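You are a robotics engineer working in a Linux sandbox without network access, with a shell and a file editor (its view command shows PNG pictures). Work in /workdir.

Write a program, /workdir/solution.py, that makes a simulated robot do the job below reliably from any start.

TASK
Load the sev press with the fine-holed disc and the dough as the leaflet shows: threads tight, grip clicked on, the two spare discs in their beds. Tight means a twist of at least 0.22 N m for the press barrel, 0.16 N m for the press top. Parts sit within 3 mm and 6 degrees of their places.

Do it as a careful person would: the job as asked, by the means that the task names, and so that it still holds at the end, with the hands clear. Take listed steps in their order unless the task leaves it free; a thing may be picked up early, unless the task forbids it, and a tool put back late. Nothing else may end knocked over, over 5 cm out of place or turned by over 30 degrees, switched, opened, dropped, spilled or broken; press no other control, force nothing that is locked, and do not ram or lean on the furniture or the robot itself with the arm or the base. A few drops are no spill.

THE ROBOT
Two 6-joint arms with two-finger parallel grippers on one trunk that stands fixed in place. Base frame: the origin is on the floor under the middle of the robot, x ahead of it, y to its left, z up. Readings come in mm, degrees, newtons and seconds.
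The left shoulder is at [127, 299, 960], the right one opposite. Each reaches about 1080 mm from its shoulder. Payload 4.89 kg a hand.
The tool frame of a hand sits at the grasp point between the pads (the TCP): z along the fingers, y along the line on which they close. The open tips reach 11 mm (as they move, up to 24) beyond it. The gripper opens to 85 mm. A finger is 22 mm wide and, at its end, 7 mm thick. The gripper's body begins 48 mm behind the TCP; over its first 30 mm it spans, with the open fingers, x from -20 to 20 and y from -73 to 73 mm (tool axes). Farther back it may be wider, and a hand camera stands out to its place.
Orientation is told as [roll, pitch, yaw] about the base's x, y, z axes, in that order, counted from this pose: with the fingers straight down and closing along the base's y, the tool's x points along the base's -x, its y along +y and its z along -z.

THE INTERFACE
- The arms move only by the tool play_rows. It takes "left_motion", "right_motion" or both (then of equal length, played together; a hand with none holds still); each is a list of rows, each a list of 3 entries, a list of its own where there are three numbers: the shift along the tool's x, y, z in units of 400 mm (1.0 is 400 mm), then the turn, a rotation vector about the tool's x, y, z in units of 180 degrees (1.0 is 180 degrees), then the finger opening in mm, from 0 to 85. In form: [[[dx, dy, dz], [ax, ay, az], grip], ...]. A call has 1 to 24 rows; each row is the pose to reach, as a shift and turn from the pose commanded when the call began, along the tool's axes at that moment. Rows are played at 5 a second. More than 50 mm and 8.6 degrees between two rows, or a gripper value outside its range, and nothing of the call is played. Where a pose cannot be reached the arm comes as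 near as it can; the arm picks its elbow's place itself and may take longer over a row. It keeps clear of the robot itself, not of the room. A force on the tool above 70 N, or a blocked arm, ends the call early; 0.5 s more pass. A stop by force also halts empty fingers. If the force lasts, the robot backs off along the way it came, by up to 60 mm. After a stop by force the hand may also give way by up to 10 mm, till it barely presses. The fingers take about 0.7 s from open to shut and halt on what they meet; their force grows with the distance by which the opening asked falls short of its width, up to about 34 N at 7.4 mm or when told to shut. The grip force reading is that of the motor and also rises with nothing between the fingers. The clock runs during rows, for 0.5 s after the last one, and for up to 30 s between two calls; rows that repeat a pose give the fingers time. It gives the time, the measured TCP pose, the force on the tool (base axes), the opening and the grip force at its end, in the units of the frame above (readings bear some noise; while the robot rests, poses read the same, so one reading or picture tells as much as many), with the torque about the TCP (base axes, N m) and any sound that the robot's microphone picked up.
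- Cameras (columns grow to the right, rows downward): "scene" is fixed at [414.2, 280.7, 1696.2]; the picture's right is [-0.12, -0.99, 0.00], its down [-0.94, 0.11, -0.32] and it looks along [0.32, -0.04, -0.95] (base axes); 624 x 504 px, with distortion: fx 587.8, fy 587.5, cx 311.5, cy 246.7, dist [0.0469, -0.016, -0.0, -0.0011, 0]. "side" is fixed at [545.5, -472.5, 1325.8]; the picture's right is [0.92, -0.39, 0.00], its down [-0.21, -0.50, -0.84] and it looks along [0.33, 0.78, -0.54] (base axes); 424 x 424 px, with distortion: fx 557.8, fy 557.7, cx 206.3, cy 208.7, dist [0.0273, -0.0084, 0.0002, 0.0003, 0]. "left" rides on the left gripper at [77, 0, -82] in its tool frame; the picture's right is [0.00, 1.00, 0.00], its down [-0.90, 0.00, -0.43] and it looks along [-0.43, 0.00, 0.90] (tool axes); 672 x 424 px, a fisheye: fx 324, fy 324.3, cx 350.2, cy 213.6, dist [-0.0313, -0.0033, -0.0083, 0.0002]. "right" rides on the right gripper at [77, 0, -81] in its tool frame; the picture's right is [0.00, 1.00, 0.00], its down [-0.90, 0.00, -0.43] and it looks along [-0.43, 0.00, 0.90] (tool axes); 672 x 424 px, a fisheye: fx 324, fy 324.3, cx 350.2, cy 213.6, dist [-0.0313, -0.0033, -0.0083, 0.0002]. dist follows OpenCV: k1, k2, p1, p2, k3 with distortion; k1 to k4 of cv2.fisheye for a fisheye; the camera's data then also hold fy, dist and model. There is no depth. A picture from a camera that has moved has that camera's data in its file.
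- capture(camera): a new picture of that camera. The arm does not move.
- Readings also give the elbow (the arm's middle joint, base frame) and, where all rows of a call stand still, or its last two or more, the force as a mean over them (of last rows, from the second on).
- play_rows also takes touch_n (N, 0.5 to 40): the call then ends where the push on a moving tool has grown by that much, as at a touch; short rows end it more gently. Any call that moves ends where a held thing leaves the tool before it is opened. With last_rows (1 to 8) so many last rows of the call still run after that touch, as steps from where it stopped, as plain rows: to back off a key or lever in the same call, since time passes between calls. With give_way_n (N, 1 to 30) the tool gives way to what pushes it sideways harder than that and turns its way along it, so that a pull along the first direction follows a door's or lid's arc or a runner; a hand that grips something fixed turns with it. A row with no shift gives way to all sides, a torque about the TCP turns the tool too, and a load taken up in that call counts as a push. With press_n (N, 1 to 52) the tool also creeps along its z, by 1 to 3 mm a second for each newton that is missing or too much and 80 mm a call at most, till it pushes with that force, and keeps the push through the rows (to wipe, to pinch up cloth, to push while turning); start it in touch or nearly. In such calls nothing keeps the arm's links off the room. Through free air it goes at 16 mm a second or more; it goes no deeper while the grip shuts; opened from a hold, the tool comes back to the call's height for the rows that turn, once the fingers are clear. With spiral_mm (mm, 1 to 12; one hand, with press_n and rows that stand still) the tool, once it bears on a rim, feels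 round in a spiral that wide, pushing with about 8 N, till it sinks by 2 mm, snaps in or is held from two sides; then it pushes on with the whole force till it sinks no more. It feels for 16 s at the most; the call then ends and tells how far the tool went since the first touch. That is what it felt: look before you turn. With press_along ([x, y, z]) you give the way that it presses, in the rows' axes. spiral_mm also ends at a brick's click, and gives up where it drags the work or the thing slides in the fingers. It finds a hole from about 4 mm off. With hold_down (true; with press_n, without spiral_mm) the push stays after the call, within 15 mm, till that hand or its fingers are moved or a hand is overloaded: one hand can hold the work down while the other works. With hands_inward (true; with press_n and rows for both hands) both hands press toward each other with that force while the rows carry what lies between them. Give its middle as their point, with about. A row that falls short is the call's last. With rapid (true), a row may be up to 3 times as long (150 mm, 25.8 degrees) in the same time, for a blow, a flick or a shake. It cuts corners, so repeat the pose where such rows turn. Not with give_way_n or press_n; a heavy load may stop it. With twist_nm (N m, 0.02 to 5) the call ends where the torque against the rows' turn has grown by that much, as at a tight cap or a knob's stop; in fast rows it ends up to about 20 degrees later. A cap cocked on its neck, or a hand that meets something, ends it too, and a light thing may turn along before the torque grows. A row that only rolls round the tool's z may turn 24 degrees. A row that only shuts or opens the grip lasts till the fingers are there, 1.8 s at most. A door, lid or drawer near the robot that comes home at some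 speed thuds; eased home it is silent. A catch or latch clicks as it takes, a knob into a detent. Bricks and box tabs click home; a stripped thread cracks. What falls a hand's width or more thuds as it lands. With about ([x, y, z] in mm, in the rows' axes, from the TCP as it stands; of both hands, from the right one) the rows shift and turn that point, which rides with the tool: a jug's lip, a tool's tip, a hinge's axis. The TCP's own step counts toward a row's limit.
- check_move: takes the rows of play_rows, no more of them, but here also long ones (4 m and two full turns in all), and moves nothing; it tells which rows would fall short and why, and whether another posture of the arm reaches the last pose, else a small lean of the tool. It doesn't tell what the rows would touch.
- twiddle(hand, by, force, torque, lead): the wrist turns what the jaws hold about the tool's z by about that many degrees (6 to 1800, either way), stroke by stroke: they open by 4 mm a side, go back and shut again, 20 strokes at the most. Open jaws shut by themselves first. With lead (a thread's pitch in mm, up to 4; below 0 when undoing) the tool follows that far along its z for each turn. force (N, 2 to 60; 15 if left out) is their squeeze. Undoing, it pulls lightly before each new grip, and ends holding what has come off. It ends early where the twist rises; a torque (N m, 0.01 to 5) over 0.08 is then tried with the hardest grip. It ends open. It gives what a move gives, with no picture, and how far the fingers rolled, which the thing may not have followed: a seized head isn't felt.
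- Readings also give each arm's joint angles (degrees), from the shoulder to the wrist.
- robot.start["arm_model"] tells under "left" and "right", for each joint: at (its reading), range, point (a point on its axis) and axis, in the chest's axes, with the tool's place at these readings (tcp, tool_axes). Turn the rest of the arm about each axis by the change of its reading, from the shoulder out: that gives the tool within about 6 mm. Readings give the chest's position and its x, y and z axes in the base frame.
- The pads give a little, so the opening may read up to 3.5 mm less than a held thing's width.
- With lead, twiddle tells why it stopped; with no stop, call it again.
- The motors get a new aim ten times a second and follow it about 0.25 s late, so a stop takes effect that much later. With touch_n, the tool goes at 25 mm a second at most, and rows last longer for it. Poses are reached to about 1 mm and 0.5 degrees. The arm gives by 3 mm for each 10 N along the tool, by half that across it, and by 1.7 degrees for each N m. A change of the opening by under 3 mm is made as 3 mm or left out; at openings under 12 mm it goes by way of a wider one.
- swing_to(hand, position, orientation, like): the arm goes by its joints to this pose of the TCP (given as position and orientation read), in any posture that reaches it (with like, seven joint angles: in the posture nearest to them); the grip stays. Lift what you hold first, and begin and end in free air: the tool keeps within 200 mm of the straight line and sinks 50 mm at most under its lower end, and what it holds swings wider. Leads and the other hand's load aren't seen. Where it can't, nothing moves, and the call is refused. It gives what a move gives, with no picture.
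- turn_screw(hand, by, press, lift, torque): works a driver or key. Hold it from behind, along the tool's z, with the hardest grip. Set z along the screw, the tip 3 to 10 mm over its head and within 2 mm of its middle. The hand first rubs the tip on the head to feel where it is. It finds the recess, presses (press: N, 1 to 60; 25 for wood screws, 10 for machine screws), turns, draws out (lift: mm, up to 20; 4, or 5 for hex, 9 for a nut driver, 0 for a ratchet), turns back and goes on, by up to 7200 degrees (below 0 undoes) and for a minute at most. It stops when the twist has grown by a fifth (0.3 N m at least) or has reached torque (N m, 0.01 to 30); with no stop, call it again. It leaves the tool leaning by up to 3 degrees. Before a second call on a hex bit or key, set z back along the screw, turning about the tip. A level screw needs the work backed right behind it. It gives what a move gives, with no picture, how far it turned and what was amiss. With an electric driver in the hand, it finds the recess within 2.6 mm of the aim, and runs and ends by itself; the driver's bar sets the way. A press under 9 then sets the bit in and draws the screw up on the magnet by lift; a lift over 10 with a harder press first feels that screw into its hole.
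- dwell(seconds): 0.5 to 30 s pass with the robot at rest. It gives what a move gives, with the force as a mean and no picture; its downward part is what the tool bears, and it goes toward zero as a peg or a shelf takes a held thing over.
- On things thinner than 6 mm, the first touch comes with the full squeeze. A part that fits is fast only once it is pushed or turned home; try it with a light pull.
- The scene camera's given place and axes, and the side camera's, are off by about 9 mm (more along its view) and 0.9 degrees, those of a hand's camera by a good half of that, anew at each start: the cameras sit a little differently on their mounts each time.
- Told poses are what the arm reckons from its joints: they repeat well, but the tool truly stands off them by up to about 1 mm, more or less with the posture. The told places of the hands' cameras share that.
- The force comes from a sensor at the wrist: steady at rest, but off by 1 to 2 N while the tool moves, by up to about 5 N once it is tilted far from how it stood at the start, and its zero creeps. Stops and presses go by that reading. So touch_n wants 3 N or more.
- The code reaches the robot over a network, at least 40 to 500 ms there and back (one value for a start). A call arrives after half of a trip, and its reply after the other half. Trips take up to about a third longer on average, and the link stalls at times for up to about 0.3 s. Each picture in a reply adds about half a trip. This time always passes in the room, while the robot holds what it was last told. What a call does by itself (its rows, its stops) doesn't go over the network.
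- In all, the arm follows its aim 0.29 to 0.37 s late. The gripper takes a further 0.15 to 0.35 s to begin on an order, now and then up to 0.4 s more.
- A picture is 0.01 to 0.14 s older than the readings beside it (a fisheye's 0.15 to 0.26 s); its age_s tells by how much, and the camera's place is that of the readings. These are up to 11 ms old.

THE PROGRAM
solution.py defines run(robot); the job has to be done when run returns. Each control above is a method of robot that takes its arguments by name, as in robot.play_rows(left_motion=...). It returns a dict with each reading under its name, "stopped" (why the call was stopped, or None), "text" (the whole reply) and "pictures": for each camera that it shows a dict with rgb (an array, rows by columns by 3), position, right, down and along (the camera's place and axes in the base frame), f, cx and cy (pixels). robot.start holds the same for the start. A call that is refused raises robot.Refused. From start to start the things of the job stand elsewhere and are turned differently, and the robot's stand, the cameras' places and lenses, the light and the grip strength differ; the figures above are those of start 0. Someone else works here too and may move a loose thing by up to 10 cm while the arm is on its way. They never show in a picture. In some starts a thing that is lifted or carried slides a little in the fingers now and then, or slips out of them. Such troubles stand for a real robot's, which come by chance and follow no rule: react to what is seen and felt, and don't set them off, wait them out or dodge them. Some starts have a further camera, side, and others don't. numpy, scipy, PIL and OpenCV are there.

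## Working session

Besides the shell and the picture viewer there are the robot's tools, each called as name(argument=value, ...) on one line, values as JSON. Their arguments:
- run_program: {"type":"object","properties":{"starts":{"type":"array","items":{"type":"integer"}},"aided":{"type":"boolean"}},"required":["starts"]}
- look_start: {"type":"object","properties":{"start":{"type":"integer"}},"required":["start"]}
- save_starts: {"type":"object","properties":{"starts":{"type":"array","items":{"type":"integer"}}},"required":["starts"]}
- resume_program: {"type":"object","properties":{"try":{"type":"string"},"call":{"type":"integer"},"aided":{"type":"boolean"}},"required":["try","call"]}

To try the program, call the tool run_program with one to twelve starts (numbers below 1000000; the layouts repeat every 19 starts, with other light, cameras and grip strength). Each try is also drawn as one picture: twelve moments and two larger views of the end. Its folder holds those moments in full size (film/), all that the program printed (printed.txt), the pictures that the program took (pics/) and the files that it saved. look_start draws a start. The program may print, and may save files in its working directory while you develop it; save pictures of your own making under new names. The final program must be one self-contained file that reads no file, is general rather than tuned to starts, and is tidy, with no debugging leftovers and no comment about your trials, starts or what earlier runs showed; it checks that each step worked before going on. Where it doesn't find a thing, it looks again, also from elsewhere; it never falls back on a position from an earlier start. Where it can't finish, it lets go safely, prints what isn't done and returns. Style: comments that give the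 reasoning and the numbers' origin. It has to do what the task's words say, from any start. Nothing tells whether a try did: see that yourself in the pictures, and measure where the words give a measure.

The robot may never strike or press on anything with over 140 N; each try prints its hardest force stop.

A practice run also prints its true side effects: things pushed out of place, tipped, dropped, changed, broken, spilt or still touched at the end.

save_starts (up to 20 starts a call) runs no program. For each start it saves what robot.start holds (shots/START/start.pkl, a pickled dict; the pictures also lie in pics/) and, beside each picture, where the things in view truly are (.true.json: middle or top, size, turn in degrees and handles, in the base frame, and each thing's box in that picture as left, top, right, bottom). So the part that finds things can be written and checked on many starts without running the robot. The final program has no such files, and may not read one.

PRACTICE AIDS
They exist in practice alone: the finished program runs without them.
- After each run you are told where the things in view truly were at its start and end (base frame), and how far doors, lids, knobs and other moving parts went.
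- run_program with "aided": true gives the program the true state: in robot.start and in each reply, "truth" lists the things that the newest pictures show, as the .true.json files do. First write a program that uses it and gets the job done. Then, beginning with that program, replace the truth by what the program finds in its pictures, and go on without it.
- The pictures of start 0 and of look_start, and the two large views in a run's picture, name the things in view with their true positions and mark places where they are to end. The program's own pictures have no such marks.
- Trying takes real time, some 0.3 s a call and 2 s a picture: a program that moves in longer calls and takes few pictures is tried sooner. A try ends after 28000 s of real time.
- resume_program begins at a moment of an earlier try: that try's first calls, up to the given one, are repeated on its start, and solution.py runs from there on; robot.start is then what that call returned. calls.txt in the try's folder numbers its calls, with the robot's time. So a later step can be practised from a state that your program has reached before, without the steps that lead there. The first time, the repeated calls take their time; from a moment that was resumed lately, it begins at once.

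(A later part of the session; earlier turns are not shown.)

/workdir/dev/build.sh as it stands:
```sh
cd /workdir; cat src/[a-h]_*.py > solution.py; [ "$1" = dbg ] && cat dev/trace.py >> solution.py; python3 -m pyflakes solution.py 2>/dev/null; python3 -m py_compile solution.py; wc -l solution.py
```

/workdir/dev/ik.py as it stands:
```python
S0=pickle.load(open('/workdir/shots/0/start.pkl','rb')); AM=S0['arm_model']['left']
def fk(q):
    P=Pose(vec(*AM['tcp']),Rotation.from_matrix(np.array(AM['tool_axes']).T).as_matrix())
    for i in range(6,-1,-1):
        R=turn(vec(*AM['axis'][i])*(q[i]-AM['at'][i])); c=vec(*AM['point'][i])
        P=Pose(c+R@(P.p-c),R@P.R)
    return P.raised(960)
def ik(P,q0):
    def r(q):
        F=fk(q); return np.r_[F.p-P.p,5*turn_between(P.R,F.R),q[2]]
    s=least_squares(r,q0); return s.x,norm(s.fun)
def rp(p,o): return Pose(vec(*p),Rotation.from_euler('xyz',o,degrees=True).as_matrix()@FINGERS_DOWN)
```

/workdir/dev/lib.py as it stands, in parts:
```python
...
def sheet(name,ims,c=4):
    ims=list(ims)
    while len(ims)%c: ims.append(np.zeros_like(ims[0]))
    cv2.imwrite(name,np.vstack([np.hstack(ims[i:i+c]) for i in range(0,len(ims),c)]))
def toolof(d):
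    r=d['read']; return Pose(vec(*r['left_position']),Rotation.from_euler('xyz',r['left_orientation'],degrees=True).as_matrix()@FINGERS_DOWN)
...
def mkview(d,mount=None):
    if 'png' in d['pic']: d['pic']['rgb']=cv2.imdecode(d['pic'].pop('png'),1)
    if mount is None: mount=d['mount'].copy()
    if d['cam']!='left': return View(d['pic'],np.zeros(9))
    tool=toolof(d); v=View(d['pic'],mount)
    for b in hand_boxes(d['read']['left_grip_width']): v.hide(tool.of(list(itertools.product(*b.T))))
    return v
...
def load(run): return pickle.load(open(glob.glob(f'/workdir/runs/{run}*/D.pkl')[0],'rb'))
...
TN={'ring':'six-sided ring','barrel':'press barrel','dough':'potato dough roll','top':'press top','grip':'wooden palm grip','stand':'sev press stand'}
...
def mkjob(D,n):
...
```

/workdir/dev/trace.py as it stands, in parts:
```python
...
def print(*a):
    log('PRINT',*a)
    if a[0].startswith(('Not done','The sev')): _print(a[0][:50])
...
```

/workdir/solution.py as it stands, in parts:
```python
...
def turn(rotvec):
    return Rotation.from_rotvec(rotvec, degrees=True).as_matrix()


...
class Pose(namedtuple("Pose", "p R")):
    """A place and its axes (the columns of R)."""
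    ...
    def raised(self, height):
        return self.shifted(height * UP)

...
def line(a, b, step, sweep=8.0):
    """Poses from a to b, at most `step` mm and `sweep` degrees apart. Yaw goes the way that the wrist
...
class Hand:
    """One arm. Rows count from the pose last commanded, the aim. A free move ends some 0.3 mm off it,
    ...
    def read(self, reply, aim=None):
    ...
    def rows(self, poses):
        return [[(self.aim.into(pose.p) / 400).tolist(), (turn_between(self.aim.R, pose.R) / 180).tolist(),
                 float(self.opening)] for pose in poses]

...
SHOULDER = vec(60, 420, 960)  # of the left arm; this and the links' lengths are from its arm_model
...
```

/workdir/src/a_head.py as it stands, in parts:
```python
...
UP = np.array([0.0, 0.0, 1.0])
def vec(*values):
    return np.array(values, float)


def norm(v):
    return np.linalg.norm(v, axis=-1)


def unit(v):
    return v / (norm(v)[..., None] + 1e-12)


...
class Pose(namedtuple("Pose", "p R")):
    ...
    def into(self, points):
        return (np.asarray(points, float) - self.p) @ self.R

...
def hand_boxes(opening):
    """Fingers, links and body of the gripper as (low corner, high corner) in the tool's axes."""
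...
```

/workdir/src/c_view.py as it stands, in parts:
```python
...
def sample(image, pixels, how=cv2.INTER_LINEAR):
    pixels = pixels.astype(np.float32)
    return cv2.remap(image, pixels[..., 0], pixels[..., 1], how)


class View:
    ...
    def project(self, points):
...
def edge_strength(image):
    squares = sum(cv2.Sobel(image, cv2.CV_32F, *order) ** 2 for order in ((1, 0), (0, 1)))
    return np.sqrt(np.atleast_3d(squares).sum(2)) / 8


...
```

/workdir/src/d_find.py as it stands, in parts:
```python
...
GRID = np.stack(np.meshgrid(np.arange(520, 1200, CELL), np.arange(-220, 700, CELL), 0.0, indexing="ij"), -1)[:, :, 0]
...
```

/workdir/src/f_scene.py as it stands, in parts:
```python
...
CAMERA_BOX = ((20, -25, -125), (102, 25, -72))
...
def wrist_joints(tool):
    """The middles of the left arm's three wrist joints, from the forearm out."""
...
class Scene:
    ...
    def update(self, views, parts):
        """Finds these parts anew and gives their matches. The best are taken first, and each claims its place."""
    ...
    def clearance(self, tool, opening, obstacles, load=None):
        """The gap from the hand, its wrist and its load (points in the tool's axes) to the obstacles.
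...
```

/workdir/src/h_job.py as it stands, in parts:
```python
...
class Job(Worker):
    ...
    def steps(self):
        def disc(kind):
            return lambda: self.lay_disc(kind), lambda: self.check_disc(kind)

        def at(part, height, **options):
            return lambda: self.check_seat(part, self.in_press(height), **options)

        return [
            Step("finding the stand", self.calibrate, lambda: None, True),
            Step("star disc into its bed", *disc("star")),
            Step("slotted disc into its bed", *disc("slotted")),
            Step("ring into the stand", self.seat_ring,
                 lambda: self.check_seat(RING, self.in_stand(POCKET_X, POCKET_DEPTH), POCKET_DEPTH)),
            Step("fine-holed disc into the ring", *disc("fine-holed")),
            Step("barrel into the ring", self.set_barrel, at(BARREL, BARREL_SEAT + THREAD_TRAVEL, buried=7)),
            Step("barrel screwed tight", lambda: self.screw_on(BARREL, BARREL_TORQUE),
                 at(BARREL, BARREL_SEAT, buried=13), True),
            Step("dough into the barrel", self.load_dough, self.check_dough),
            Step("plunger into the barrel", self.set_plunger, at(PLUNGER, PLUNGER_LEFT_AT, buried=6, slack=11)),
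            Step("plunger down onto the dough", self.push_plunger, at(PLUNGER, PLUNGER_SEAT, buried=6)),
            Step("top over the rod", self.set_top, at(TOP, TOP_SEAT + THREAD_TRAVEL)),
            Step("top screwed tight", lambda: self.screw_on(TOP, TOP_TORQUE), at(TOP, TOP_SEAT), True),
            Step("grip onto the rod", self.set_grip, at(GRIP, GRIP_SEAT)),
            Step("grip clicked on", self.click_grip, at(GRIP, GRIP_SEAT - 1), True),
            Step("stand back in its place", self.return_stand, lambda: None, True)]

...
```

resume_program(try="073_start55", call=463)

```text
start 55: the program ran to its end; ended at 912 s after 8 calls; force stops 0; side effects: none; picture: runs/074_start55/film.png
truly, at the start (base frame, mm): sev press stand middle [850.0, 221.0, 754.0], turned -90.0 degrees; six-sided ring middle [716.0, 338.0, 749.0], turned -56.0 degrees; fine-holed disc middle [747.0, 171.0, 761.0], turned -91.0 degrees; potato dough roll middle [740.0, 13.0, 770.0], turned -41.0 degrees; plunger middle [958.0, 138.0, 795.0], turned 86.0 degrees; star disc middle [745.0, 93.0, 761.0], turned -91.0 degrees; slotted disc middle [748.0, 249.0, 761.0], turned -91.0 degrees; press barrel middle [709.0, 462.0, 765.0], turned 90.0 degrees; press top middle [834.0, 414.0, 753.0], turned 165.0 degrees; wooden palm grip middle [677.0, 214.0, 759.0], turned 170.0 degrees; disc board middle [747.0, 171.0, 750.0], turned -91.0 degrees
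truly, at the end (base frame, mm): sev press stand middle [850.0, 221.0, 754.0], turned -90.0 degrees; six-sided ring middle [850.0, 281.0, 770.0], turned -30.0 degrees; fine-holed disc middle [850.0, 281.0, 766.0], turned -81.0 degrees; potato dough roll middle [812.0, 72.0, 759.0], turned 79.0 degrees; plunger middle [958.0, 138.0, 795.0], turned 86.0 degrees; star disc middle [850.0, 214.0, 765.0], turned 90.0 degrees; slotted disc middle [850.0, 152.0, 765.0], turned 90.0 degrees; press barrel middle [709.0, 462.0, 765.0], turned 90.0 degrees; press top middle [834.0, 414.0, 753.0], turned 165.0 degrees; wooden palm grip middle [677.0, 214.0, 759.0], turned 170.0 degrees; steel saucer middle [911.0, 49.0, 745.0], turned -178.0 degrees; disc board middle [747.0, 172.0, 750.0], turned -91.0 degrees; folded blue t-shirt middle [875.0, -178.0, 771.0], turned -89.0 degrees; folded blue t-shirt middle [873.0, -175.0, 750.0], turned -91.0 degrees; sev press leaflet middle [1122.0, 272.0, 873.0], turned -91.0 degrees; orange t-shirt middle [1114.0, -161.0, 773.0], its own corners (two of the hem, then the upper outer ends) [[1035.0, -168.0, 741.0], [1107.0, -157.0, 741.0], [1165.0, -260.0, 741.0], [1060.0, -85.0, 741.0]], the middle of its top edge [1199.0, -184.0, 745.0], 20% lying open
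start [845.6, 50.4, 784.7] [-0.5, 65.5, -120.5] [30.9, 76.7, 0.0, 38.8, 113.4, 155.5, -88.0] [0.7, -1.4, 2.1] 50.0 None
50 every row is in reach
85 every row is in reach
row [845.5, 50.5, 802.9] [-0.4, 65.5, -120.4] [30.9, 75.1, 0.0, 39.5, 112.5, 155.5, -88.0] [1.4, -1.3, 1.2] 50.0 None
row [845.5, 50.5, 821.8] [-0.5, 65.5, -120.5] [30.9, 73.4, 0.0, 39.9, 111.4, 155.5, -88.0] [1.3, -1.5, 1.2] 50.0 None
row [845.4, 50.7, 839.8] [-0.5, 65.5, -120.6] [30.9, 72.0, 0.0, 40.1, 110.1, 155.5, -88.0] [1.1, -2.0, 0.9] 50.0 None
row [845.6, 50.7, 840.0] [-0.5, 65.5, -120.5] [30.9, 72.0, 0.0, 40.1, 110.1, 155.5, -88.0] [1.0, -2.1, 0.6] 50.0 None
row [846.7, 52.1, 840.0] [0.0, 59.1, -115.9] [29.9, 72.4, 0.0, 34.3, 100.0, 148.9, -82.2] [0.9, -1.7, 1.9] 50.0 None
row [847.6, 53.9, 839.6] [0.0, 52.0, -111.9] [28.6, 73.0, 0.0, 28.8, 93.4, 141.5, -79.2] [0.7, -2.0, 0.9] 50.0 None
```

```bash
cd /workdir && sh dev/build.sh && cat >> solution.py <<'E'

def run(robot):
    h=Hand(robot,'left'); h.opening=50
    def show(tag,r): print(tag,r['left_position'],r['left_orientation'],r['left_joint angles'],r['left_ft_force'],r['left_grip_width'],r.get('stopped'))
    def go(tag,P):
        r=robot.play_rows(left_motion=h.rows(P)); h.read(r,P[-1]); show(tag,r)
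    a=h.aim
    for o in (60,70,78,85):
        h.opening=o; go(o,[a]*2)
        if h.stopped: return
    for z in (5,10,20,40,55):
        go(z,[a.raised(z)])
        if h.stopped: return
E
```

```text
1802 solution.py
```

resume_program(try="073_start55", call=463)

```text
start 55: the program ran to its end; ended at 913 s after 3 calls; force stops 1, the hardest at 370 N; side effects: pressed on window table with the arm or base; picture: runs/075_start55/film.png
truly, at the start (base frame, mm): sev press stand middle [850.0, 221.0, 754.0], turned -90.0 degrees; six-sided ring middle [716.0, 338.0, 749.0], turned -56.0 degrees; fine-holed disc middle [747.0, 171.0, 761.0], turned -91.0 degrees; potato dough roll middle [740.0, 13.0, 770.0], turned -41.0 degrees; plunger middle [958.0, 138.0, 795.0], turned 86.0 degrees; star disc middle [745.0, 93.0, 761.0], turned -91.0 degrees; slotted disc middle [748.0, 249.0, 761.0], turned -91.0 degrees; press barrel middle [709.0, 462.0, 765.0], turned 90.0 degrees; press top middle [834.0, 414.0, 753.0], turned 165.0 degrees; wooden palm grip middle [677.0, 214.0, 759.0], turned 170.0 degrees; disc board middle [747.0, 171.0, 750.0], turned -91.0 degrees
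truly, at the end (base frame, mm): sev press stand middle [850.0, 221.0, 754.0], turned -90.0 degrees; six-sided ring middle [850.0, 281.0, 770.0], turned -30.0 degrees; fine-holed disc middle [850.0, 281.0, 766.0], turned -80.0 degrees; potato dough roll middle [937.0, 72.0, 766.0], turned -52.0 degrees; plunger middle [958.0, 138.0, 795.0], turned 86.0 degrees; star disc middle [849.0, 215.0, 765.0], turned 90.0 degrees; slotted disc middle [849.0, 152.0, 765.0], turned 90.0 degrees; press barrel middle [709.0, 462.0, 765.0], turned 90.0 degrees; press top middle [834.0, 414.0, 753.0], turned 165.0 degrees; wooden palm grip middle [677.0, 214.0, 759.0], turned 170.0 degrees; steel saucer middle [938.0, 50.0, 745.0], turned -171.0 degrees; disc board middle [750.0, 178.0, 750.0], turned -90.0 degrees; sev press leaflet middle [1122.0, 272.0, 873.0], turned -91.0 degrees; folded blue t-shirt middle [875.0, -178.0, 771.0], turned -89.0 degrees; folded blue t-shirt middle [873.0, -175.0, 750.0], turned -91.0 degrees; orange t-shirt middle [1114.0, -161.0, 773.0], its own corners (two of the hem, then the upper outer ends) [[1035.0, -168.0, 741.0], [1107.0, -157.0, 741.0], [1165.0, -260.0, 741.0], [1060.0, -85.0, 741.0]], the middle of its top edge [1199.0, -184.0, 745.0], 20% lying open
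60 [845.6, 50.4, 784.6] [-0.4, 65.5, -120.4] [30.9, 76.7, 0.0, 38.8, 113.5, 155.5, -87.9] [0.9, -1.4, 1.6] 60.0 None
70 [845.6, 50.4, 784.7] [-0.5, 65.5, -120.5] [30.9, 76.7, 0.0, 38.8, 113.5, 155.5, -88.0] [1.0, -1.6, 2.2] 70.0 None
78 [899.8, 84.6, 833.5] [77.7, 59.3, -43.1] [28.3, 96.9, 0.0, 8.7, 137.8, 172.4, -92.4] [138.0, 87.8, 115.9] 14.0 stopped in row 2 (left hand): the force on the tool passed its limit at 370 N (the readings are from after the stop); the commanded pose is now the measured one
```

```bash
cd /workdir && cat > tmp/q.py <<'E'
exec(open('dev/lib.py').read()); exec(open('dev/ik.py').read())
def gap(tool,o=85):
    low,high=np.vstack([hand_boxes(o),[CAMERA_BOX]]).transpose(1,0,2)
    near=tool.into(wrist_joints(tool)[0])
    return norm(near-np.clip(near,low,high))
a=rp([845.5,50.7,784.8],[-0.5,65.5,-120.5])
print(a.into(wrist_joints(a)[0]))
for o in (50,70,78,85): print(o,gap(a,o))
for j5 in (30,60,90,110,120,130,135,140,145,150,155):
    print(j5,[round(gap(fk(vec(30,60,0,60,120,j5,j6))).min()) for j6 in range(-180,180,20)])
# what past runs have used
import os
W=[]
for f in sorted(glob.glob('runs/06[5-9]*/log.txt')+glob.glob('runs/07[0-3]*/log.txt')):
    import re
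    best=(999,)
    for l in open(f):
        m=re.match(r'\[(\d+)\] (\S+) \[([^\]]*)\] \[([^\]]*)\] F.* w (\S+)',l)
        if m:
            P=rp(np.array(m[3].split(),float),np.array(m[4].split(),float)); g=gap(P).min(); w=wrist_joints(P)
            if g<best[0]: best=(round(g),m[1],m[2],m[5],round(unit(w[0]-w[1])@P.R[:,2],2))
    print(f[5:16],best)
E
python3 tmp/q.py
```

```text
[  59.07  -97.99 -120.08]
50 [181.85 167.49 152.95 111.17 148.45 127.17  97.22  58.15  59.82  72.99]
70 [185.53 172.11 158.87 111.17 140.18 118.93  89.32  58.15  59.82  72.99]
78 [186.7  173.71 161.06 111.17 136.34 115.14  85.73  58.15  59.82  72.99]
85 [187.54 174.97 162.88 111.17 132.65 111.52  82.33  58.15  59.82  72.99]
30 [219, 218, 221, 222, 219, 218, 220, 224, 223, 219, 218, 221, 222, 219, 218, 220, 224, 223]
60 [186, 189, 194, 190, 186, 188, 190, 190, 188, 186, 189, 194, 190, 186, 188, 195, 195, 188]
90 [144, 150, 155, 147, 144, 136, 133, 133, 140, 144, 150, 155, 147, 144, 148, 158, 155, 146]
110 [114, 120, 127, 119, 114, 96, 91, 91, 99, 114, 120, 127, 119, 114, 118, 130, 128, 117]
120 [100, 106, 114, 106, 100, 79, 70, 70, 77, 100, 106, 114, 106, 100, 104, 115, 116, 104]
130 [87, 91, 100, 96, 87, 66, 49, 51, 55, 84, 91, 100, 96, 87, 89, 101, 105, 93]
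135 [81, 85, 89, 88, 82, 62, 40, 42, 44, 73, 85, 89, 88, 82, 83, 94, 100, 89]
140 [76, 78, 79, 79, 77, 60, 33, 33, 34, 63, 78, 79, 79, 77, 76, 87, 94, 86]
145 [71, 71, 69, 70, 72, 61, 28, 25, 24, 52, 71, 69, 70, 72, 70, 79, 88, 82]
150 [67, 64, 61, 62, 62, 62, 29, 18, 15, 42, 64, 61, 62, 62, 64, 71, 82, 79]
155 [64, 58, 54, 55, 53, 58, 33, 11, 11, 32, 58, 54, 55, 53, 58, 63, 75, 75]
067_start39 (38, '256', 'open_to<release', '64.1', np.float64(0.74))
067_start41 (73, '143', 'open_to<grip', '49.9', np.float64(0.8))
067_start49 (41, '147', 'travel<carry', '50.1', np.float64(0.71))
067_start56 (83, '140', 'travel<look_from', '85.0', np.float64(0.41))
068_start38 (89, '216', 'open_to<release', '64.0', np.float64(0.44))
068_start40 (48, '146', 'open_to<grip', '49.9', np.float64(0.67))
068_start42 (129, '153', 'travel<look_from', '85.1', np.float64(0.32))
068_start43 (44, '291', 'open_to<release', '62.8', np.float64(0.68))
068_start44 (41, '229', 'open_to<release', '64.0', np.float64(0.71))
068_start45 (104, '262', 'travel<look_from', '84.8', np.float64(0.48))
068_start46 (66, '153', 'put_down<tip_over', '50.0', np.float64(0.84))
068_start47 (41, '203', 'travel<carry', '49.5', np.float64(0.71))
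072_start48 (50, '420', 'open_to<release', '55.7', np.float64(0.86))
072_start50 (132, '335', 'travel<look_from', '85.2', np.float64(0.24))
072_start51 (42, '388', 'take<tip_over', '55.2', np.float64(0.69))
072_start52 (71, '299', 'open_to<release', '49.9', np.float64(0.82))
073_start53 (132, '407', 'travel<look_from', '85.3', np.float64(0.0))
073_start54 (125, '238', 'settle<lay_disc', '48.3', np.float64(0.08))
073_start55 (41, '465', 'lift<look_from', '76.8', np.float64(0.99))
073_start57 (115, '555', 'travel<look_from', '85.3', np.float64(0.17))
```

```bash
cd /workdir && sh dev/build.sh && cat >> solution.py <<'E'

def run(robot):
    h=Hand(robot,'left'); h.opening=50
    def show(tag,r): print(tag,r['left_position'],r['left_orientation'],r['left_joint angles'],r['left_ft_force'],r['left_grip_width'],r.get('stopped'))
    def go(tag,P):
        r=robot.play_rows(left_motion=h.rows(P)); h.read(r,P[-1]); show(tag,r)
    a=h.aim
    robot.capture(camera='left'); robot.capture(camera='scene')
    go('up',line(a,a.raised(200),20)[1:]); a=a.raised(200)
    for o in (70,78,85):
        h.opening=o; go(o,[a]*2)
        if h.stopped: break
    robot.capture(camera='scene')
E
```

```text
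1802 solution.py
```

resume_program(try="073_start55", call=463)

```text
start 55: the program ran to its end; ended at 914 s after 7 calls; force stops 0; side effects: none; picture: runs/076_start55/film.png
truly, at the start (base frame, mm): sev press stand middle [850.0, 221.0, 754.0], turned -90.0 degrees; six-sided ring middle [716.0, 338.0, 749.0], turned -56.0 degrees; fine-holed disc middle [747.0, 171.0, 761.0], turned -91.0 degrees; potato dough roll middle [740.0, 13.0, 770.0], turned -41.0 degrees; plunger middle [958.0, 138.0, 795.0], turned 86.0 degrees; star disc middle [745.0, 93.0, 761.0], turned -91.0 degrees; slotted disc middle [748.0, 249.0, 761.0], turned -91.0 degrees; press barrel middle [709.0, 462.0, 765.0], turned 90.0 degrees; press top middle [834.0, 414.0, 753.0], turned 165.0 degrees; wooden palm grip middle [677.0, 214.0, 759.0], turned 170.0 degrees; disc board middle [747.0, 171.0, 750.0], turned -91.0 degrees
truly, at the end (base frame, mm): sev press stand middle [850.0, 221.0, 754.0], turned -90.0 degrees; six-sided ring middle [850.0, 281.0, 770.0], turned -30.0 degrees; fine-holed disc middle [850.0, 281.0, 766.0], turned -81.0 degrees; potato dough roll middle [811.0, 72.0, 759.0], turned 79.0 degrees; plunger middle [958.0, 138.0, 795.0], turned 86.0 degrees; star disc middle [850.0, 214.0, 765.0], turned 90.0 degrees; slotted disc middle [850.0, 152.0, 765.0], turned 90.0 degrees; press barrel middle [709.0, 462.0, 765.0], turned 90.0 degrees; press top middle [834.0, 414.0, 753.0], turned 165.0 degrees; wooden palm grip middle [677.0, 214.0, 759.0], turned 170.0 degrees; steel saucer middle [911.0, 49.0, 745.0], turned -178.0 degrees; disc board middle [747.0, 172.0, 750.0], turned -91.0 degrees; folded blue t-shirt middle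 [875.0, -178.0, 771.0], turned -89.0 degrees; folded blue t-shirt middle [873.0, -175.0, 750.0], turned -91.0 degrees; sev press leaflet middle [1122.0, 272.0, 873.0], turned -91.0 degrees; orange t-shirt middle [1114.0, -161.0, 773.0], its own corners (two of the hem, then the upper outer ends) [[1035.0, -168.0, 741.0], [1107.0, -157.0, 741.0], [1165.0, -260.0, 741.0], [1060.0, -85.0, 741.0]], the middle of its top edge [1199.0, -184.0, 745.0], 20% lying open
up [845.4, 50.7, 984.3] [-0.5, 65.5, -120.5] [30.9, 63.4, 0.0, 35.6, 97.0, 155.5, -88.0] [1.3, -1.6, 1.4] 50.0 None
70 [845.5, 50.6, 984.4] [-0.5, 65.5, -120.5] [30.9, 63.5, 0.0, 35.6, 97.0, 155.5, -88.0] [1.3, -1.7, 1.5] 70.0 None
78 [845.5, 50.6, 984.4] [-0.5, 65.5, -120.5] [30.9, 63.5, 0.0, 35.6, 97.0, 155.5, -88.0] [1.5, -1.8, 1.3] 78.0 None
85 [845.5, 50.6, 984.4] [-0.5, 65.5, -120.5] [30.9, 63.5, 0.0, 35.6, 97.0, 155.5, -88.0] [1.4, -1.9, 1.2] 84.8 None
```

```bash
cd /workdir && ls runs/076_start55/pics runs/075_start55/film | tail -30; python3 - <<'E'
import cv2,glob,numpy as np
f=sorted(glob.glob('runs/076_start55/pics/*.png'))
print(f)
l=cv2.imread([x for x in f if 'left' in x][-1]); s=cv2.imread([x for x in f if 'scene' in x][-2])
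cv2.imwrite('tmp/v.png',np.hstack([cv2.resize(l,(799,504)),s]))
E
```

```text
runs/075_start55/film:
00_904s.png
01_904s.png
02_904s.png
03_904s.png
04_904s.png
05_904s.png
06_913s.png
07_913s.png
08_913s.png
09_913s.png
10_913s.png
11_913s.png

runs/076_start55/pics:
516_left.json
516_left.png
517_scene.json
517_scene.png
522_scene.json
522_scene.png
['runs/076_start55/pics/516_left.png', 'runs/076_start55/pics/517_scene.png', 'runs/076_start55/pics/522_scene.png']
```

View /workdir/tmp/v.png

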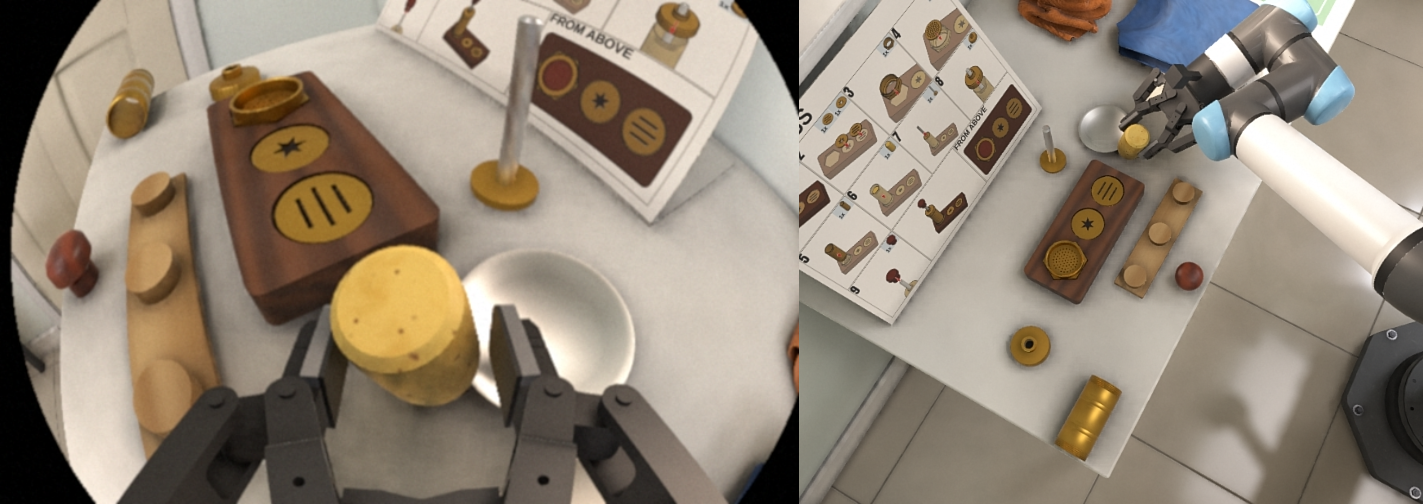

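```bash
cd /workdir && sh dev/build.sh && cat >> solution.py <<'E'

def run(robot):
    h=Hand(robot,'left'); h.opening=50
    def show(tag,r): print(tag,r['left_position'],r['left_orientation'],r['left_joint angles'],r['left_ft_force'],r['left_grip_width'],r.get('stopped'))
    def go(tag,P):
        r=robot.play_rows(left_motion=h.rows(P)); h.read(r,P[-1]); show(tag,r)
    a=h.aim
    R=turn(-15*vec(np.sin(np.radians(30.9)),np.cos(np.radians(30.9)),0)); b=Pose(SHOULDER+R@(a.p-SHOULDER),R@a.R)
    go('up',line(a,a.raised(80),20)[1:]+line(a.raised(80),b,20)[1:]); a=b
    for o in (70,78,85):
        h.opening=o; go(o,[a]*2)
        if h.stopped: break
    robot.capture(camera='scene')
E
```

```text
1802 solution.py
```

resume_program(try="073_start55", call=463)

```text
start 55: the program ran to its end; ended at 915 s after 5 calls; force stops 1, the hardest at 325 N; side effects: none; picture: runs/077_start55/film.png
truly, at the start (base frame, mm): sev press stand middle [850.0, 221.0, 754.0], turned -90.0 degrees; six-sided ring middle [716.0, 338.0, 749.0], turned -56.0 degrees; fine-holed disc middle [747.0, 171.0, 761.0], turned -91.0 degrees; potato dough roll middle [740.0, 13.0, 770.0], turned -41.0 degrees; plunger middle [958.0, 138.0, 795.0], turned 86.0 degrees; star disc middle [745.0, 93.0, 761.0], turned -91.0 degrees; slotted disc middle [748.0, 249.0, 761.0], turned -91.0 degrees; press barrel middle [709.0, 462.0, 765.0], turned 90.0 degrees; press top middle [834.0, 414.0, 753.0], turned 165.0 degrees; wooden palm grip middle [677.0, 214.0, 759.0], turned 170.0 degrees; disc board middle [747.0, 171.0, 750.0], turned -91.0 degrees
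truly, at the end (base frame, mm): sev press stand middle [850.0, 221.0, 754.0], turned -90.0 degrees; six-sided ring middle [851.0, 282.0, 770.0], turned -30.0 degrees; fine-holed disc middle [851.0, 281.0, 766.0], turned -81.0 degrees; potato dough roll middle [794.0, 95.0, 760.0], turned 40.0 degrees; plunger middle [958.0, 138.0, 795.0], turned 86.0 degrees; star disc middle [850.0, 214.0, 765.0], turned 90.0 degrees; slotted disc middle [850.0, 152.0, 765.0], turned 90.0 degrees; press barrel middle [709.0, 462.0, 765.0], turned 90.0 degrees; press top middle [834.0, 414.0, 753.0], turned 165.0 degrees; wooden palm grip middle [677.0, 214.0, 759.0], turned 170.0 degrees; steel saucer middle [911.0, 49.0, 745.0], turned -178.0 degrees; disc board middle [743.0, 172.0, 750.0], turned -93.0 degrees; folded blue t-shirt middle [875.0, -178.0, 771.0], turned -89.0 degrees; folded blue t-shirt middle [873.0, -175.0, 750.0], turned -91.0 degrees; orange t-shirt middle [1114.0, -161.0, 773.0], its own corners (two of the hem, then the upper outer ends) [[1035.0, -168.0, 741.0], [1107.0, -157.0, 741.0], [1165.0, -260.0, 741.0], [1060.0, -85.0, 741.0]], the middle of its top edge [1199.0, -184.0, 745.0], 20% lying open; sev press leaflet middle [1122.0, 272.0, 873.0], turned -91.0 degrees
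up [859.2, 43.1, 1014.5] [32.5, 61.2, -90.6] [30.8, 61.7, 0.0, 38.8, 113.2, 155.4, -87.6] [1.5, -1.5, 1.1] 50.0 None
70 [859.2, 43.1, 1014.2] [32.6, 61.2, -90.5] [30.8, 61.7, 0.0, 38.8, 113.3, 155.4, -87.6] [1.2, -1.9, 1.2] 70.0 None
78 [859.2, 43.1, 1014.2] [32.6, 61.2, -90.5] [30.8, 61.7, 0.0, 38.8, 113.3, 155.4, -87.6] [1.2, -1.6, 1.3] 78.0 None
85 [898.1, 58.3, 824.2] [78.3, 47.5, -40.0] [30.2, 90.3, 0.0, 16.3, 115.3, 172.3, -56.7] [18.2, 11.0, -31.9] 80.0 stopped in row 1 (left hand): the force on the tool passed its limit at 325 N (the readings are from after the stop); the commanded pose is now the measured one
```

```bash
cd /workdir
cat > tmp/q.py <<'E'
exec(open('dev/lib.py').read()); exec(open('dev/ik.py').read())
def gap(tool,o=85):
    low,high=np.vstack([hand_boxes(o),[((77,0,-82),)*2]]).transpose(1,0,2)
    first,second,_=wrist_joints(tool)
    near=tool.into(np.linspace(first,first+0.5*(first-second),8))[:,None]
    return norm(near-np.clip(near,low,high)).min(0)
a=rp([845.5,50.7,784.8],[-0.5,65.5,-120.5])
for o in (50,70,78,85): print(o,gap(a,o))
for j5 in (90,110,120,125,130,135,140,145,150,155):
    print(j5,[round(gap(fk(vec(30,60,0,60,120,j5,j6)))[:-1].min()) for j6 in range(-180,0,20)], [round(gap(fk(vec(30,60,0,60,120,j5,j6)))[-1]) for j6 in range(-120,40,20)])
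import re
for f in sorted(glob.glob('runs/0[4-6]*/log.txt')+glob.glob('runs/07[0-3]*/log.txt')):
    best=(999,)
    for l in open(f):
        m=re.match(r'\[(\d+)\] (\S+) \[([^\]]*)\] \[([^\]]*)\] F.* w (\S+)',l)
        if m:
            P=rp(np.array(m[3].split(),float),np.array(m[4].split(),float))
            if P.tilt>170: continue
            G=gap(P); g=G[:-1].min(); w=wrist_joints(P)
            if g<best[0]: best=(round(g),round(min(G[2],G[6])),round(G[-1]),m[1],m[2],m[5],float(round(unit(w[0]-w[1])@P.R[:,2],2)))
    if best[0]<105: print(f[5:16],best)
E
python3 tmp/q.py; grep -l "passed its limit\|was blocked" runs/*/log.txt
```

```text
50 [157.31 149.7  141.72 109.86 117.6  103.25  79.27  55.97  59.82  97.46]
70 [163.34 156.72 149.76 109.86 109.83  96.18  72.96  55.97  59.82  97.46]
78 [165.64 159.5  152.88 109.86 106.49  93.3   70.27  55.97  59.82  97.46]
85 [167.6  161.92 155.57 109.86 103.43  90.75  67.95  55.97  59.82  97.46]
90 [144, 150, 155, 147, 144, 148, 158, 155, 146] [222, 205, 191, 184, 186, 195, 210, 228]
110 [114, 120, 127, 119, 114, 118, 130, 128, 117] [189, 169, 152, 143, 143, 154, 172, 192]
120 [100, 106, 114, 106, 100, 104, 115, 116, 104] [174, 152, 133, 122, 121, 132, 150, 172]
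125 [93, 98, 107, 101, 93, 96, 108, 110, 98] [167, 143, 123, 111, 111, 121, 140, 162]
130 [87, 91, 99, 96, 87, 89, 101, 105, 93] [160, 135, 114, 101, 100, 110, 129, 151]
135 [81, 85, 89, 87, 82, 83, 94, 100, 89] [153, 128, 105, 90, 88, 98, 117, 140]
140 [76, 78, 78, 76, 77, 76, 87, 94, 86] [148, 122, 98, 80, 77, 87, 106, 129]
145 [71, 69, 67, 66, 71, 70, 79, 88, 82] [143, 117, 92, 72, 66, 75, 95, 118]
150 [67, 62, 56, 57, 60, 64, 71, 82, 79] [140, 114, 88, 65, 55, 64, 83, 107]
155 [64, 57, 47, 49, 49, 58, 63, 75, 75] [139, 113, 87, 62, 47, 52, 71, 96]
050_start31 (96, 146, 80, '108', 'open_to<release', '64.0', 0.75)
052_start22 (71, 87, 139, '197', 'lift<take', '50.0', 0.79)
052_start30 (98, 148, 89, '180', 'travel<carry', '49.9', 0.71)
052_start31 (79, 127, 81, '141', 'look<look_from', '85.3', 0.79)
053_start25 (98, 149, 90, '325', 'travel<carry', '49.6', 0.71)
053_start26 (81, 125, 55, '361', 'open_to<release', '47.5', 0.87)
059_start24 (70, 108, 92, '198', 'take<tip_over', '71.2', 0.82)
067_start39 (97, 147, 83, '256', 'open_to<release', '64.1', 0.74)
067_start41 (70, 86, 138, '143', 'open_to<grip', '49.9', 0.8)
067_start49 (99, 150, 93, '210', 'open_to<release', '63.9', 0.69)
068_start40 (93, 149, 99, '141', 'look<look_from', '84.8', 0.67)
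068_start43 (99, 151, 96, '286', 'travel<carry', '48.8', 0.68)
068_start44 (98, 149, 89, '224', 'travel<carry', '49.6', 0.71)
068_start45 (104, 151, 225, '262', 'travel<look_from', '84.8', 0.48)
068_start46 (61, 74, 139, '153', 'put_down<tip_over', '50.0', 0.84)
068_start47 (98, 149, 90, '203', 'travel<carry', '49.5', 0.71)
072_start48 (52, 63, 84, '298', 'travel<carry', '36.5', 0.95)
072_start51 (63, 77, 110, '434', 'open_to<release', '54.9', 0.86)
072_start52 (67, 79, 149, '299', 'open_to<release', '49.9', 0.82)
073_start55 (45, 50, 79, '464', 'travel<look_from', '76.5', 0.99)
runs/073_start53/log.txt
runs/073_start55/log.txt
```

```bash
cd /workdir && grep -n -B3 "passed its limit\|was blocked" runs/073_start53/log.txt | cut -c1-260 | sed 's/  */ /g'; ls dev; cat dev/ed.py; cat > tmp/q.py <<'E'
exec(open('dev/lib.py').read())
R={}
for f in sorted(glob.glob('runs/0[5-7]*/D.pkl')):
    k=int(f.split('start')[1].split('/')[0]); L=open(f.replace('D.pkl','log.txt')).read(200)
    if 'finding the stand' in open(f.replace('D.pkl','log.txt')).read(): R[k%19]=f
pickle.dump(R,open('tmp/R.pkl','wb'))
for k,f in sorted(R.items()):
    D=pickle.load(open(f,'rb')); T={}
    for d in D[:4]: T.update(d['truth'])
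    print(k,f[5:16],*[(n[:12],T[n]['centre'][:2],) for n in ('steel saucer','press barrel','potato dough roll') if n in T],T.get('steel saucer',{}).get('size'),[n for n in T if n not in TN.values() and not any(s in n for s in('disc','shirt','saucer','leaflet','plunger'))])
E
python3 tmp/q.py
```

```text
645-[430] capture #84 look<check_hold
646- TRUE potato dough roll [929.0, 66.0, 792.0] 65.0 169 [757.0, 826.0]
647- SLID dough [-3.1 -0. -3.5] [-0. 13.3 0. ]
648:[431] put_down<tip_over [916.9 79.5 818.7] [ -3.9 68.4 116.4] F [-1.5 1.6 -2.1] T 0.04 w 36.7 2.4 STOP stopped in row 4 (left hand): the arm was blocked (forearm on something outside); the commanded pose is now the measured one
649:[432] lower_to<put_down [913.1 80.1 818.7] [ -6. 68.7 114.4] F [-1.6 1.4 -2.3] T 0.07 w 36.7 1.9 STOP stopped in row 24 (left hand): the arm was blocked (forearm on something outside); the commanded pose is now the measured one
base0.py
build.sh
dbg.py
dg.py
drop.py
e1.py
e10.py
e11.py
e2.py
e3.py
e4.py
e5.py
e6.py
e7.py
e8.py
e9.py
ed.py
ev.py
exp.sh
ik.py
last.sh
lg.py
lib.py
mont.py
pn.py
rs.py
t1.py
t2.py
t3.py
t4.py
t5.py
t6.py
t7.py
t8.py
trace.py
vis0.py
x.sh
x1.py
x10.py
x11.py
x12.py
x13.py
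x2.py
x3.py
x4.py
x5.py
x6.py
x7.py
x8.py
x9.py
xbase.py
y1.py
y2.py
z1.py
z2.py
z3.py
z4.py
def sub(path,a,b,n=1):
    path='/workdir/src/'+path+'.py' if '/' not in path else path
    s=open(path).read(); assert s.count(a)>=1,(path,a); open(path,'w').write(s.replace(a,b,n))
def between(path,a,b,new):
    path='/workdir/src/'+path+'.py' if '/' not in path else path
    s=open(path).read(); i=s.index(a); j=s.index(b,i) if b else len(s); open(path,'w').write(s[:i]+new+s[j:])
0 073_start57 ('steel saucer', [857.0, 50.0]) ('press barrel', [627.0, 462.0]) ('potato dough', [967.0, -14.0]) [86.0, 86.0, 10.0] []
1 067_start39 ('steel saucer', [857.0, 100.0]) ('press barrel', [788.0, 496.0]) ('potato dough', [763.0, 103.0]) [86.0, 86.0, 10.0] []
2 068_start40 ('steel saucer', [857.0, 50.0]) ('press barrel', [668.0, 486.0]) ('potato dough', [891.0, 128.0]) [86.0, 86.0, 10.0] []
3 067_start41 ('steel saucer', [857.0, 50.0]) ('press barrel', [716.0, 480.0]) ('potato dough', [622.0, 165.0]) [86.0, 86.0, 10.0] []
4 068_start42 ('steel saucer', [857.0, 50.0]) ('press barrel', [647.0, 455.0]) ('potato dough', [930.0, 70.0]) [86.0, 86.0, 10.0] []
5 068_start43 ('steel saucer', [907.0, 50.0]) ('press barrel', [723.0, 462.0]) ('potato dough', [972.0, 155.0]) [86.0, 86.0, 10.0] []
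6 068_start44 ('steel saucer', [857.0, 50.0]) ('press barrel', [655.0, 460.0]) ('potato dough', [754.0, 4.0]) [86.0, 86.0, 10.0] []
7 068_start45 ('steel saucer', [857.0, 100.0]) ('press barrel', [622.0, 520.0]) ('potato dough', [625.0, 247.0]) [86.0, 86.0, 10.0] []
8 068_start46 ('steel saucer', [857.0, 50.0]) ('press barrel', [930.0, 260.0]) ('potato dough', [756.0, 44.0]) [86.0, 86.0, 10.0] []
9 068_start47 ('steel saucer', [857.0, 50.0]) ('press barrel', [702.0, 482.0]) ('potato dough', [773.0, 42.0]) [86.0, 86.0, 10.0] []
10 072_start48 ('steel saucer', [857.0, 50.0]) ('press barrel', [755.0, 449.0]) ('potato dough', [633.0, 248.0]) [86.0, 86.0, 10.0] []
11 067_start49 ('steel saucer', [907.0, 50.0]) ('press barrel', [691.0, 444.0]) ('potato dough', [808.0, 20.0]) [86.0, 86.0, 10.0] []
12 072_start50 ('steel saucer', [857.0, 100.0]) ('press barrel', [720.0, 542.0]) ('potato dough', [654.0, 197.0]) [86.0, 86.0, 10.0] []
13 072_start51 ('steel saucer', [857.0, 100.0]) ('press barrel', [735.0, 486.0]) ('potato dough', [927.0, 100.0]) [86.0, 86.0, 10.0] []
14 072_start52 ('steel saucer', [857.0, 50.0]) ('press barrel', [768.0, 431.0]) ('potato dough', [638.0, -17.0]) [86.0, 86.0, 10.0] []
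15 073_start53 ('steel saucer', [907.0, 50.0]) ('press barrel', [948.0, 446.0]) ('potato dough', [987.0, 20.0]) [86.0, 86.0, 10.0] []
16 073_start54 ('steel saucer', [857.0, 50.0]) ('press barrel', [763.0, 495.0]) ('potato dough', [808.0, 4.0]) [86.0, 86.0, 10.0] []
17 073_start55 ('steel saucer', [907.0, 50.0]) ('press barrel', [709.0, 462.0]) ('potato dough', [740.0, 13.0]) [86.0, 86.0, 10.0] []
18 067_start56 ('steel saucer', [957.0, 50.0]) ('press barrel', [828.0, 482.0]) ('potato dough', [886.0, 78.0]) [86.0, 86.0, 10.0] []
```

```bash
cd /workdir && sed -n '640,652p' runs/073_start53/log.txt | cut -c1-160 | sed 's/  */ /g'; cat > tmp/q.py <<'E'
exec(open('dev/lib.py').read()); exec(open('dev/ik.py').read())
D=load('073_start53'); J=mkjob(D,430); d=D[84]; print(d['read']['left_joint angles'],d['read']['left_elbow'])
for P in (toolof(d),rp([916.9,79.5,818.7],[-3.9,68.4,116.4]),rp([913.1,80.1,818.7],[-6,68.7,114.4])):
    w=wrist_joints(P); print(w.round().tolist(),ik(P,d['read']['left_joint angles'])[0],unit(w[0]-w[1])@P.R[:,2])
    print({n:round(J.scene.clearance(P,37,p)) for n,p in J.scene.points.items()})
    print({n:round(norm(p-(w[0]+.5*(w[0]-w[1]))).min(initial=999)) for n,p in J.scene.points.items()})
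print({n:p.p.round().tolist() for n,p in J.scene.poses.items()})
E
python3 tmp/q.py
```

```text
 > pinch 37.40 -> True 0.0s
[426] lift<take [924. 110.5 783.8] [ 0.1 -30. -17.7] F [-0.6 0.2 -2.2] T -0.06 w 36.7 2.0 
[427] travel<carry [921.7 82.2 842. ] [ 0.3 55.7 113.4] F [-1.8 1.2 -2. ] T 0.11 w 36.7 1.7 
[428] travel<carry [921.3 80.3 801.3] [ 0.1 59.9 120.1] F [-0.8 1.9 -1.2] T -0.06 w 36.7 2.0 
[429] look<check_hold [921.2 80.3 801.3] [ 0.1 59.9 120.1] F [-1. 1.8 -1.1] T -0.03 w 36.7 2.3 
[430] capture #84 look<check_hold
 TRUE potato dough roll [929.0, 66.0, 792.0] 65.0 169 [757.0, 826.0]
 SLID dough [-3.1 -0. -3.5] [-0. 13.3 0. ]
[431] put_down<tip_over [916.9 79.5 818.7] [ -3.9 68.4 116.4] F [-1.5 1.6 -2.1] T 0.04 w 36.7 2.4 STOP stopped in row 4 (left hand): the arm was blocked (fo
[432] lower_to<put_down [913.1 80.1 818.7] [ -6. 68.7 114.4] F [-1.6 1.4 -2.3] T 0.07 w 36.7 1.9 STOP stopped in row 24 (left hand): the arm was blocked (f
[433] open_to<release [913. 80.1 818.9] [ -6. 68.7 114.4] F [-1.8 1.2 -0.5] T 0.06 w 50.8 0.1 
 > plan dough [124] [18] 28 [5] -> (G(-20,10,0,0) <[860.8 291. 859.4] y6.6 t0.0>) 0.3s
[434] travel<look_from [926. 69.1 840.8] [ -0.1 -9.8 -20.1] F [-0.6 0.6 -0.3] T -0.05 w 85.3 0.1 
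[1.8, 68.3, 0.0, 63.5, 174.1, 42.7, 141.2] [455.2, 400.0, 1117.0]
[[747.0, 398.0, 855.0], [743.0, 264.0, 855.0], [817.0, 262.0, 923.0]] [  1.84  68.36  -0.    63.45 174.1   42.69 141.11] -0.7351034754557773
{'board': 35, 'stand': 36, 'top': 36, 'grip': 55, 'barrel': 55, 'plunger': 55, 'leaflet': 55, 'star disc': 55, 'slotted disc': 38, 'ring': 55, 'fine-holed disc': 55, 'other things': 55}
{'board': 219, 'stand': 171, 'top': 114, 'grip': 467, 'barrel': 167, 'plunger': 245, 'leaflet': 309, 'star disc': 257, 'slotted disc': 310, 'ring': 194, 'fine-holed disc': 203, 'other things': 999}
[[744.0, 408.0, 828.0], [742.0, 274.0, 828.0], [802.0, 273.0, 908.0]] [  0.98  70.89  -0.    62.91 186.79  37.59 147.6 ] -0.7924102163992093
{'board': 8, 'stand': 27, 'top': 13, 'grip': 27, 'barrel': 27, 'plunger': 27, 'leaflet': 27, 'star disc': 27, 'slotted disc': 27, 'ring': 27, 'fine-holed disc': 27, 'other things': 27}
{'board': 217, 'stand': 168, 'top': 97, 'grip': 473, 'barrel': 160, 'plunger': 252, 'leaflet': 303, 'star disc': 259, 'slotted disc': 314, 'ring': 195, 'fine-holed disc': 202, 'other things': 999}
[[740.0, 409.0, 826.0], [738.0, 275.0, 826.0], [797.0, 274.0, 906.0]] [  0.94  70.68   0.    63.87 188.21  37.56 147.42] -0.7926805011456076
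{'board': 6, 'stand': 25, 'top': 14, 'grip': 25, 'barrel': 25, 'plunger': 25, 'leaflet': 25, 'star disc': 25, 'slotted disc': 25, 'ring': 25, 'fine-holed disc': 25, 'other things': 25}
{'board': 216, 'stand': 170, 'top': 97, 'grip': 473, 'barrel': 163, 'plunger': 255, 'leaflet': 307, 'star disc': 260, 'slotted disc': 315, 'ring': 197, 'fine-holed disc': 204, 'other things': 999}
{'stand': [857.0, 229.0, 738.0], 'top': [795.0, 400.0, 738.0], 'grip': [688.0, -13.0, 738.0], 'barrel': [986.0, 410.0, 763.0], 'plunger': [973.0, 353.0, 738.0], 'leaflet': [1033.0, 134.0, 738.0], 'star disc': [857.0, 223.0, 762.0], 'slotted disc': [853.0, 161.0, 762.0], 'ring': [861.0, 292.0, 759.0], 'fine-holed disc': [861.0, 292.0, 763.0]}
```

```bash
cd /workdir && cp -r src old/src5 && cat > tmp/q.py <<'E'
exec(open('dev/lib.py').read())
R=pickle.load(open('tmp/R.pkl','rb')); ims=[]
for k in (0,1,4,5,8,12,15,17):
    D=pickle.load(open(R[k],'rb')); d0=[x for x in D if x['step']!='finding the stand'][0]
    views=[mkview(d,d0['mount'].copy()) for d in D[:4]]; z=d0['poses']['stand'][0][2]
    E=[]
    for v in views:
        px=v.project(GRID+(z+5)*UP)
        e=ndimage.maximum_filter(edge_strength(np.log(sample(v.rgb,px)+20)),5)
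        E.append(np.where(sample(v.usable,px)>.99,e,np.inf))
    e=np.min(E,0)
    im=sample(views[2].rgb,views[2].project(GRID+z*UP))[...,::-1].copy()
    im[e>0.03]*=(.6,1,.6); im[e>0.05]*=(1,.5,1.6); im[np.isinf(e)]=0
    ims.append(cv2.resize(im.clip(0,255).astype(np.uint8)[::-1,::-1],None,fx=.8,fy=.8))
sheet('tmp/v.png',ims,4)
E
python3 tmp/q.py
```

```text
(no output)
```

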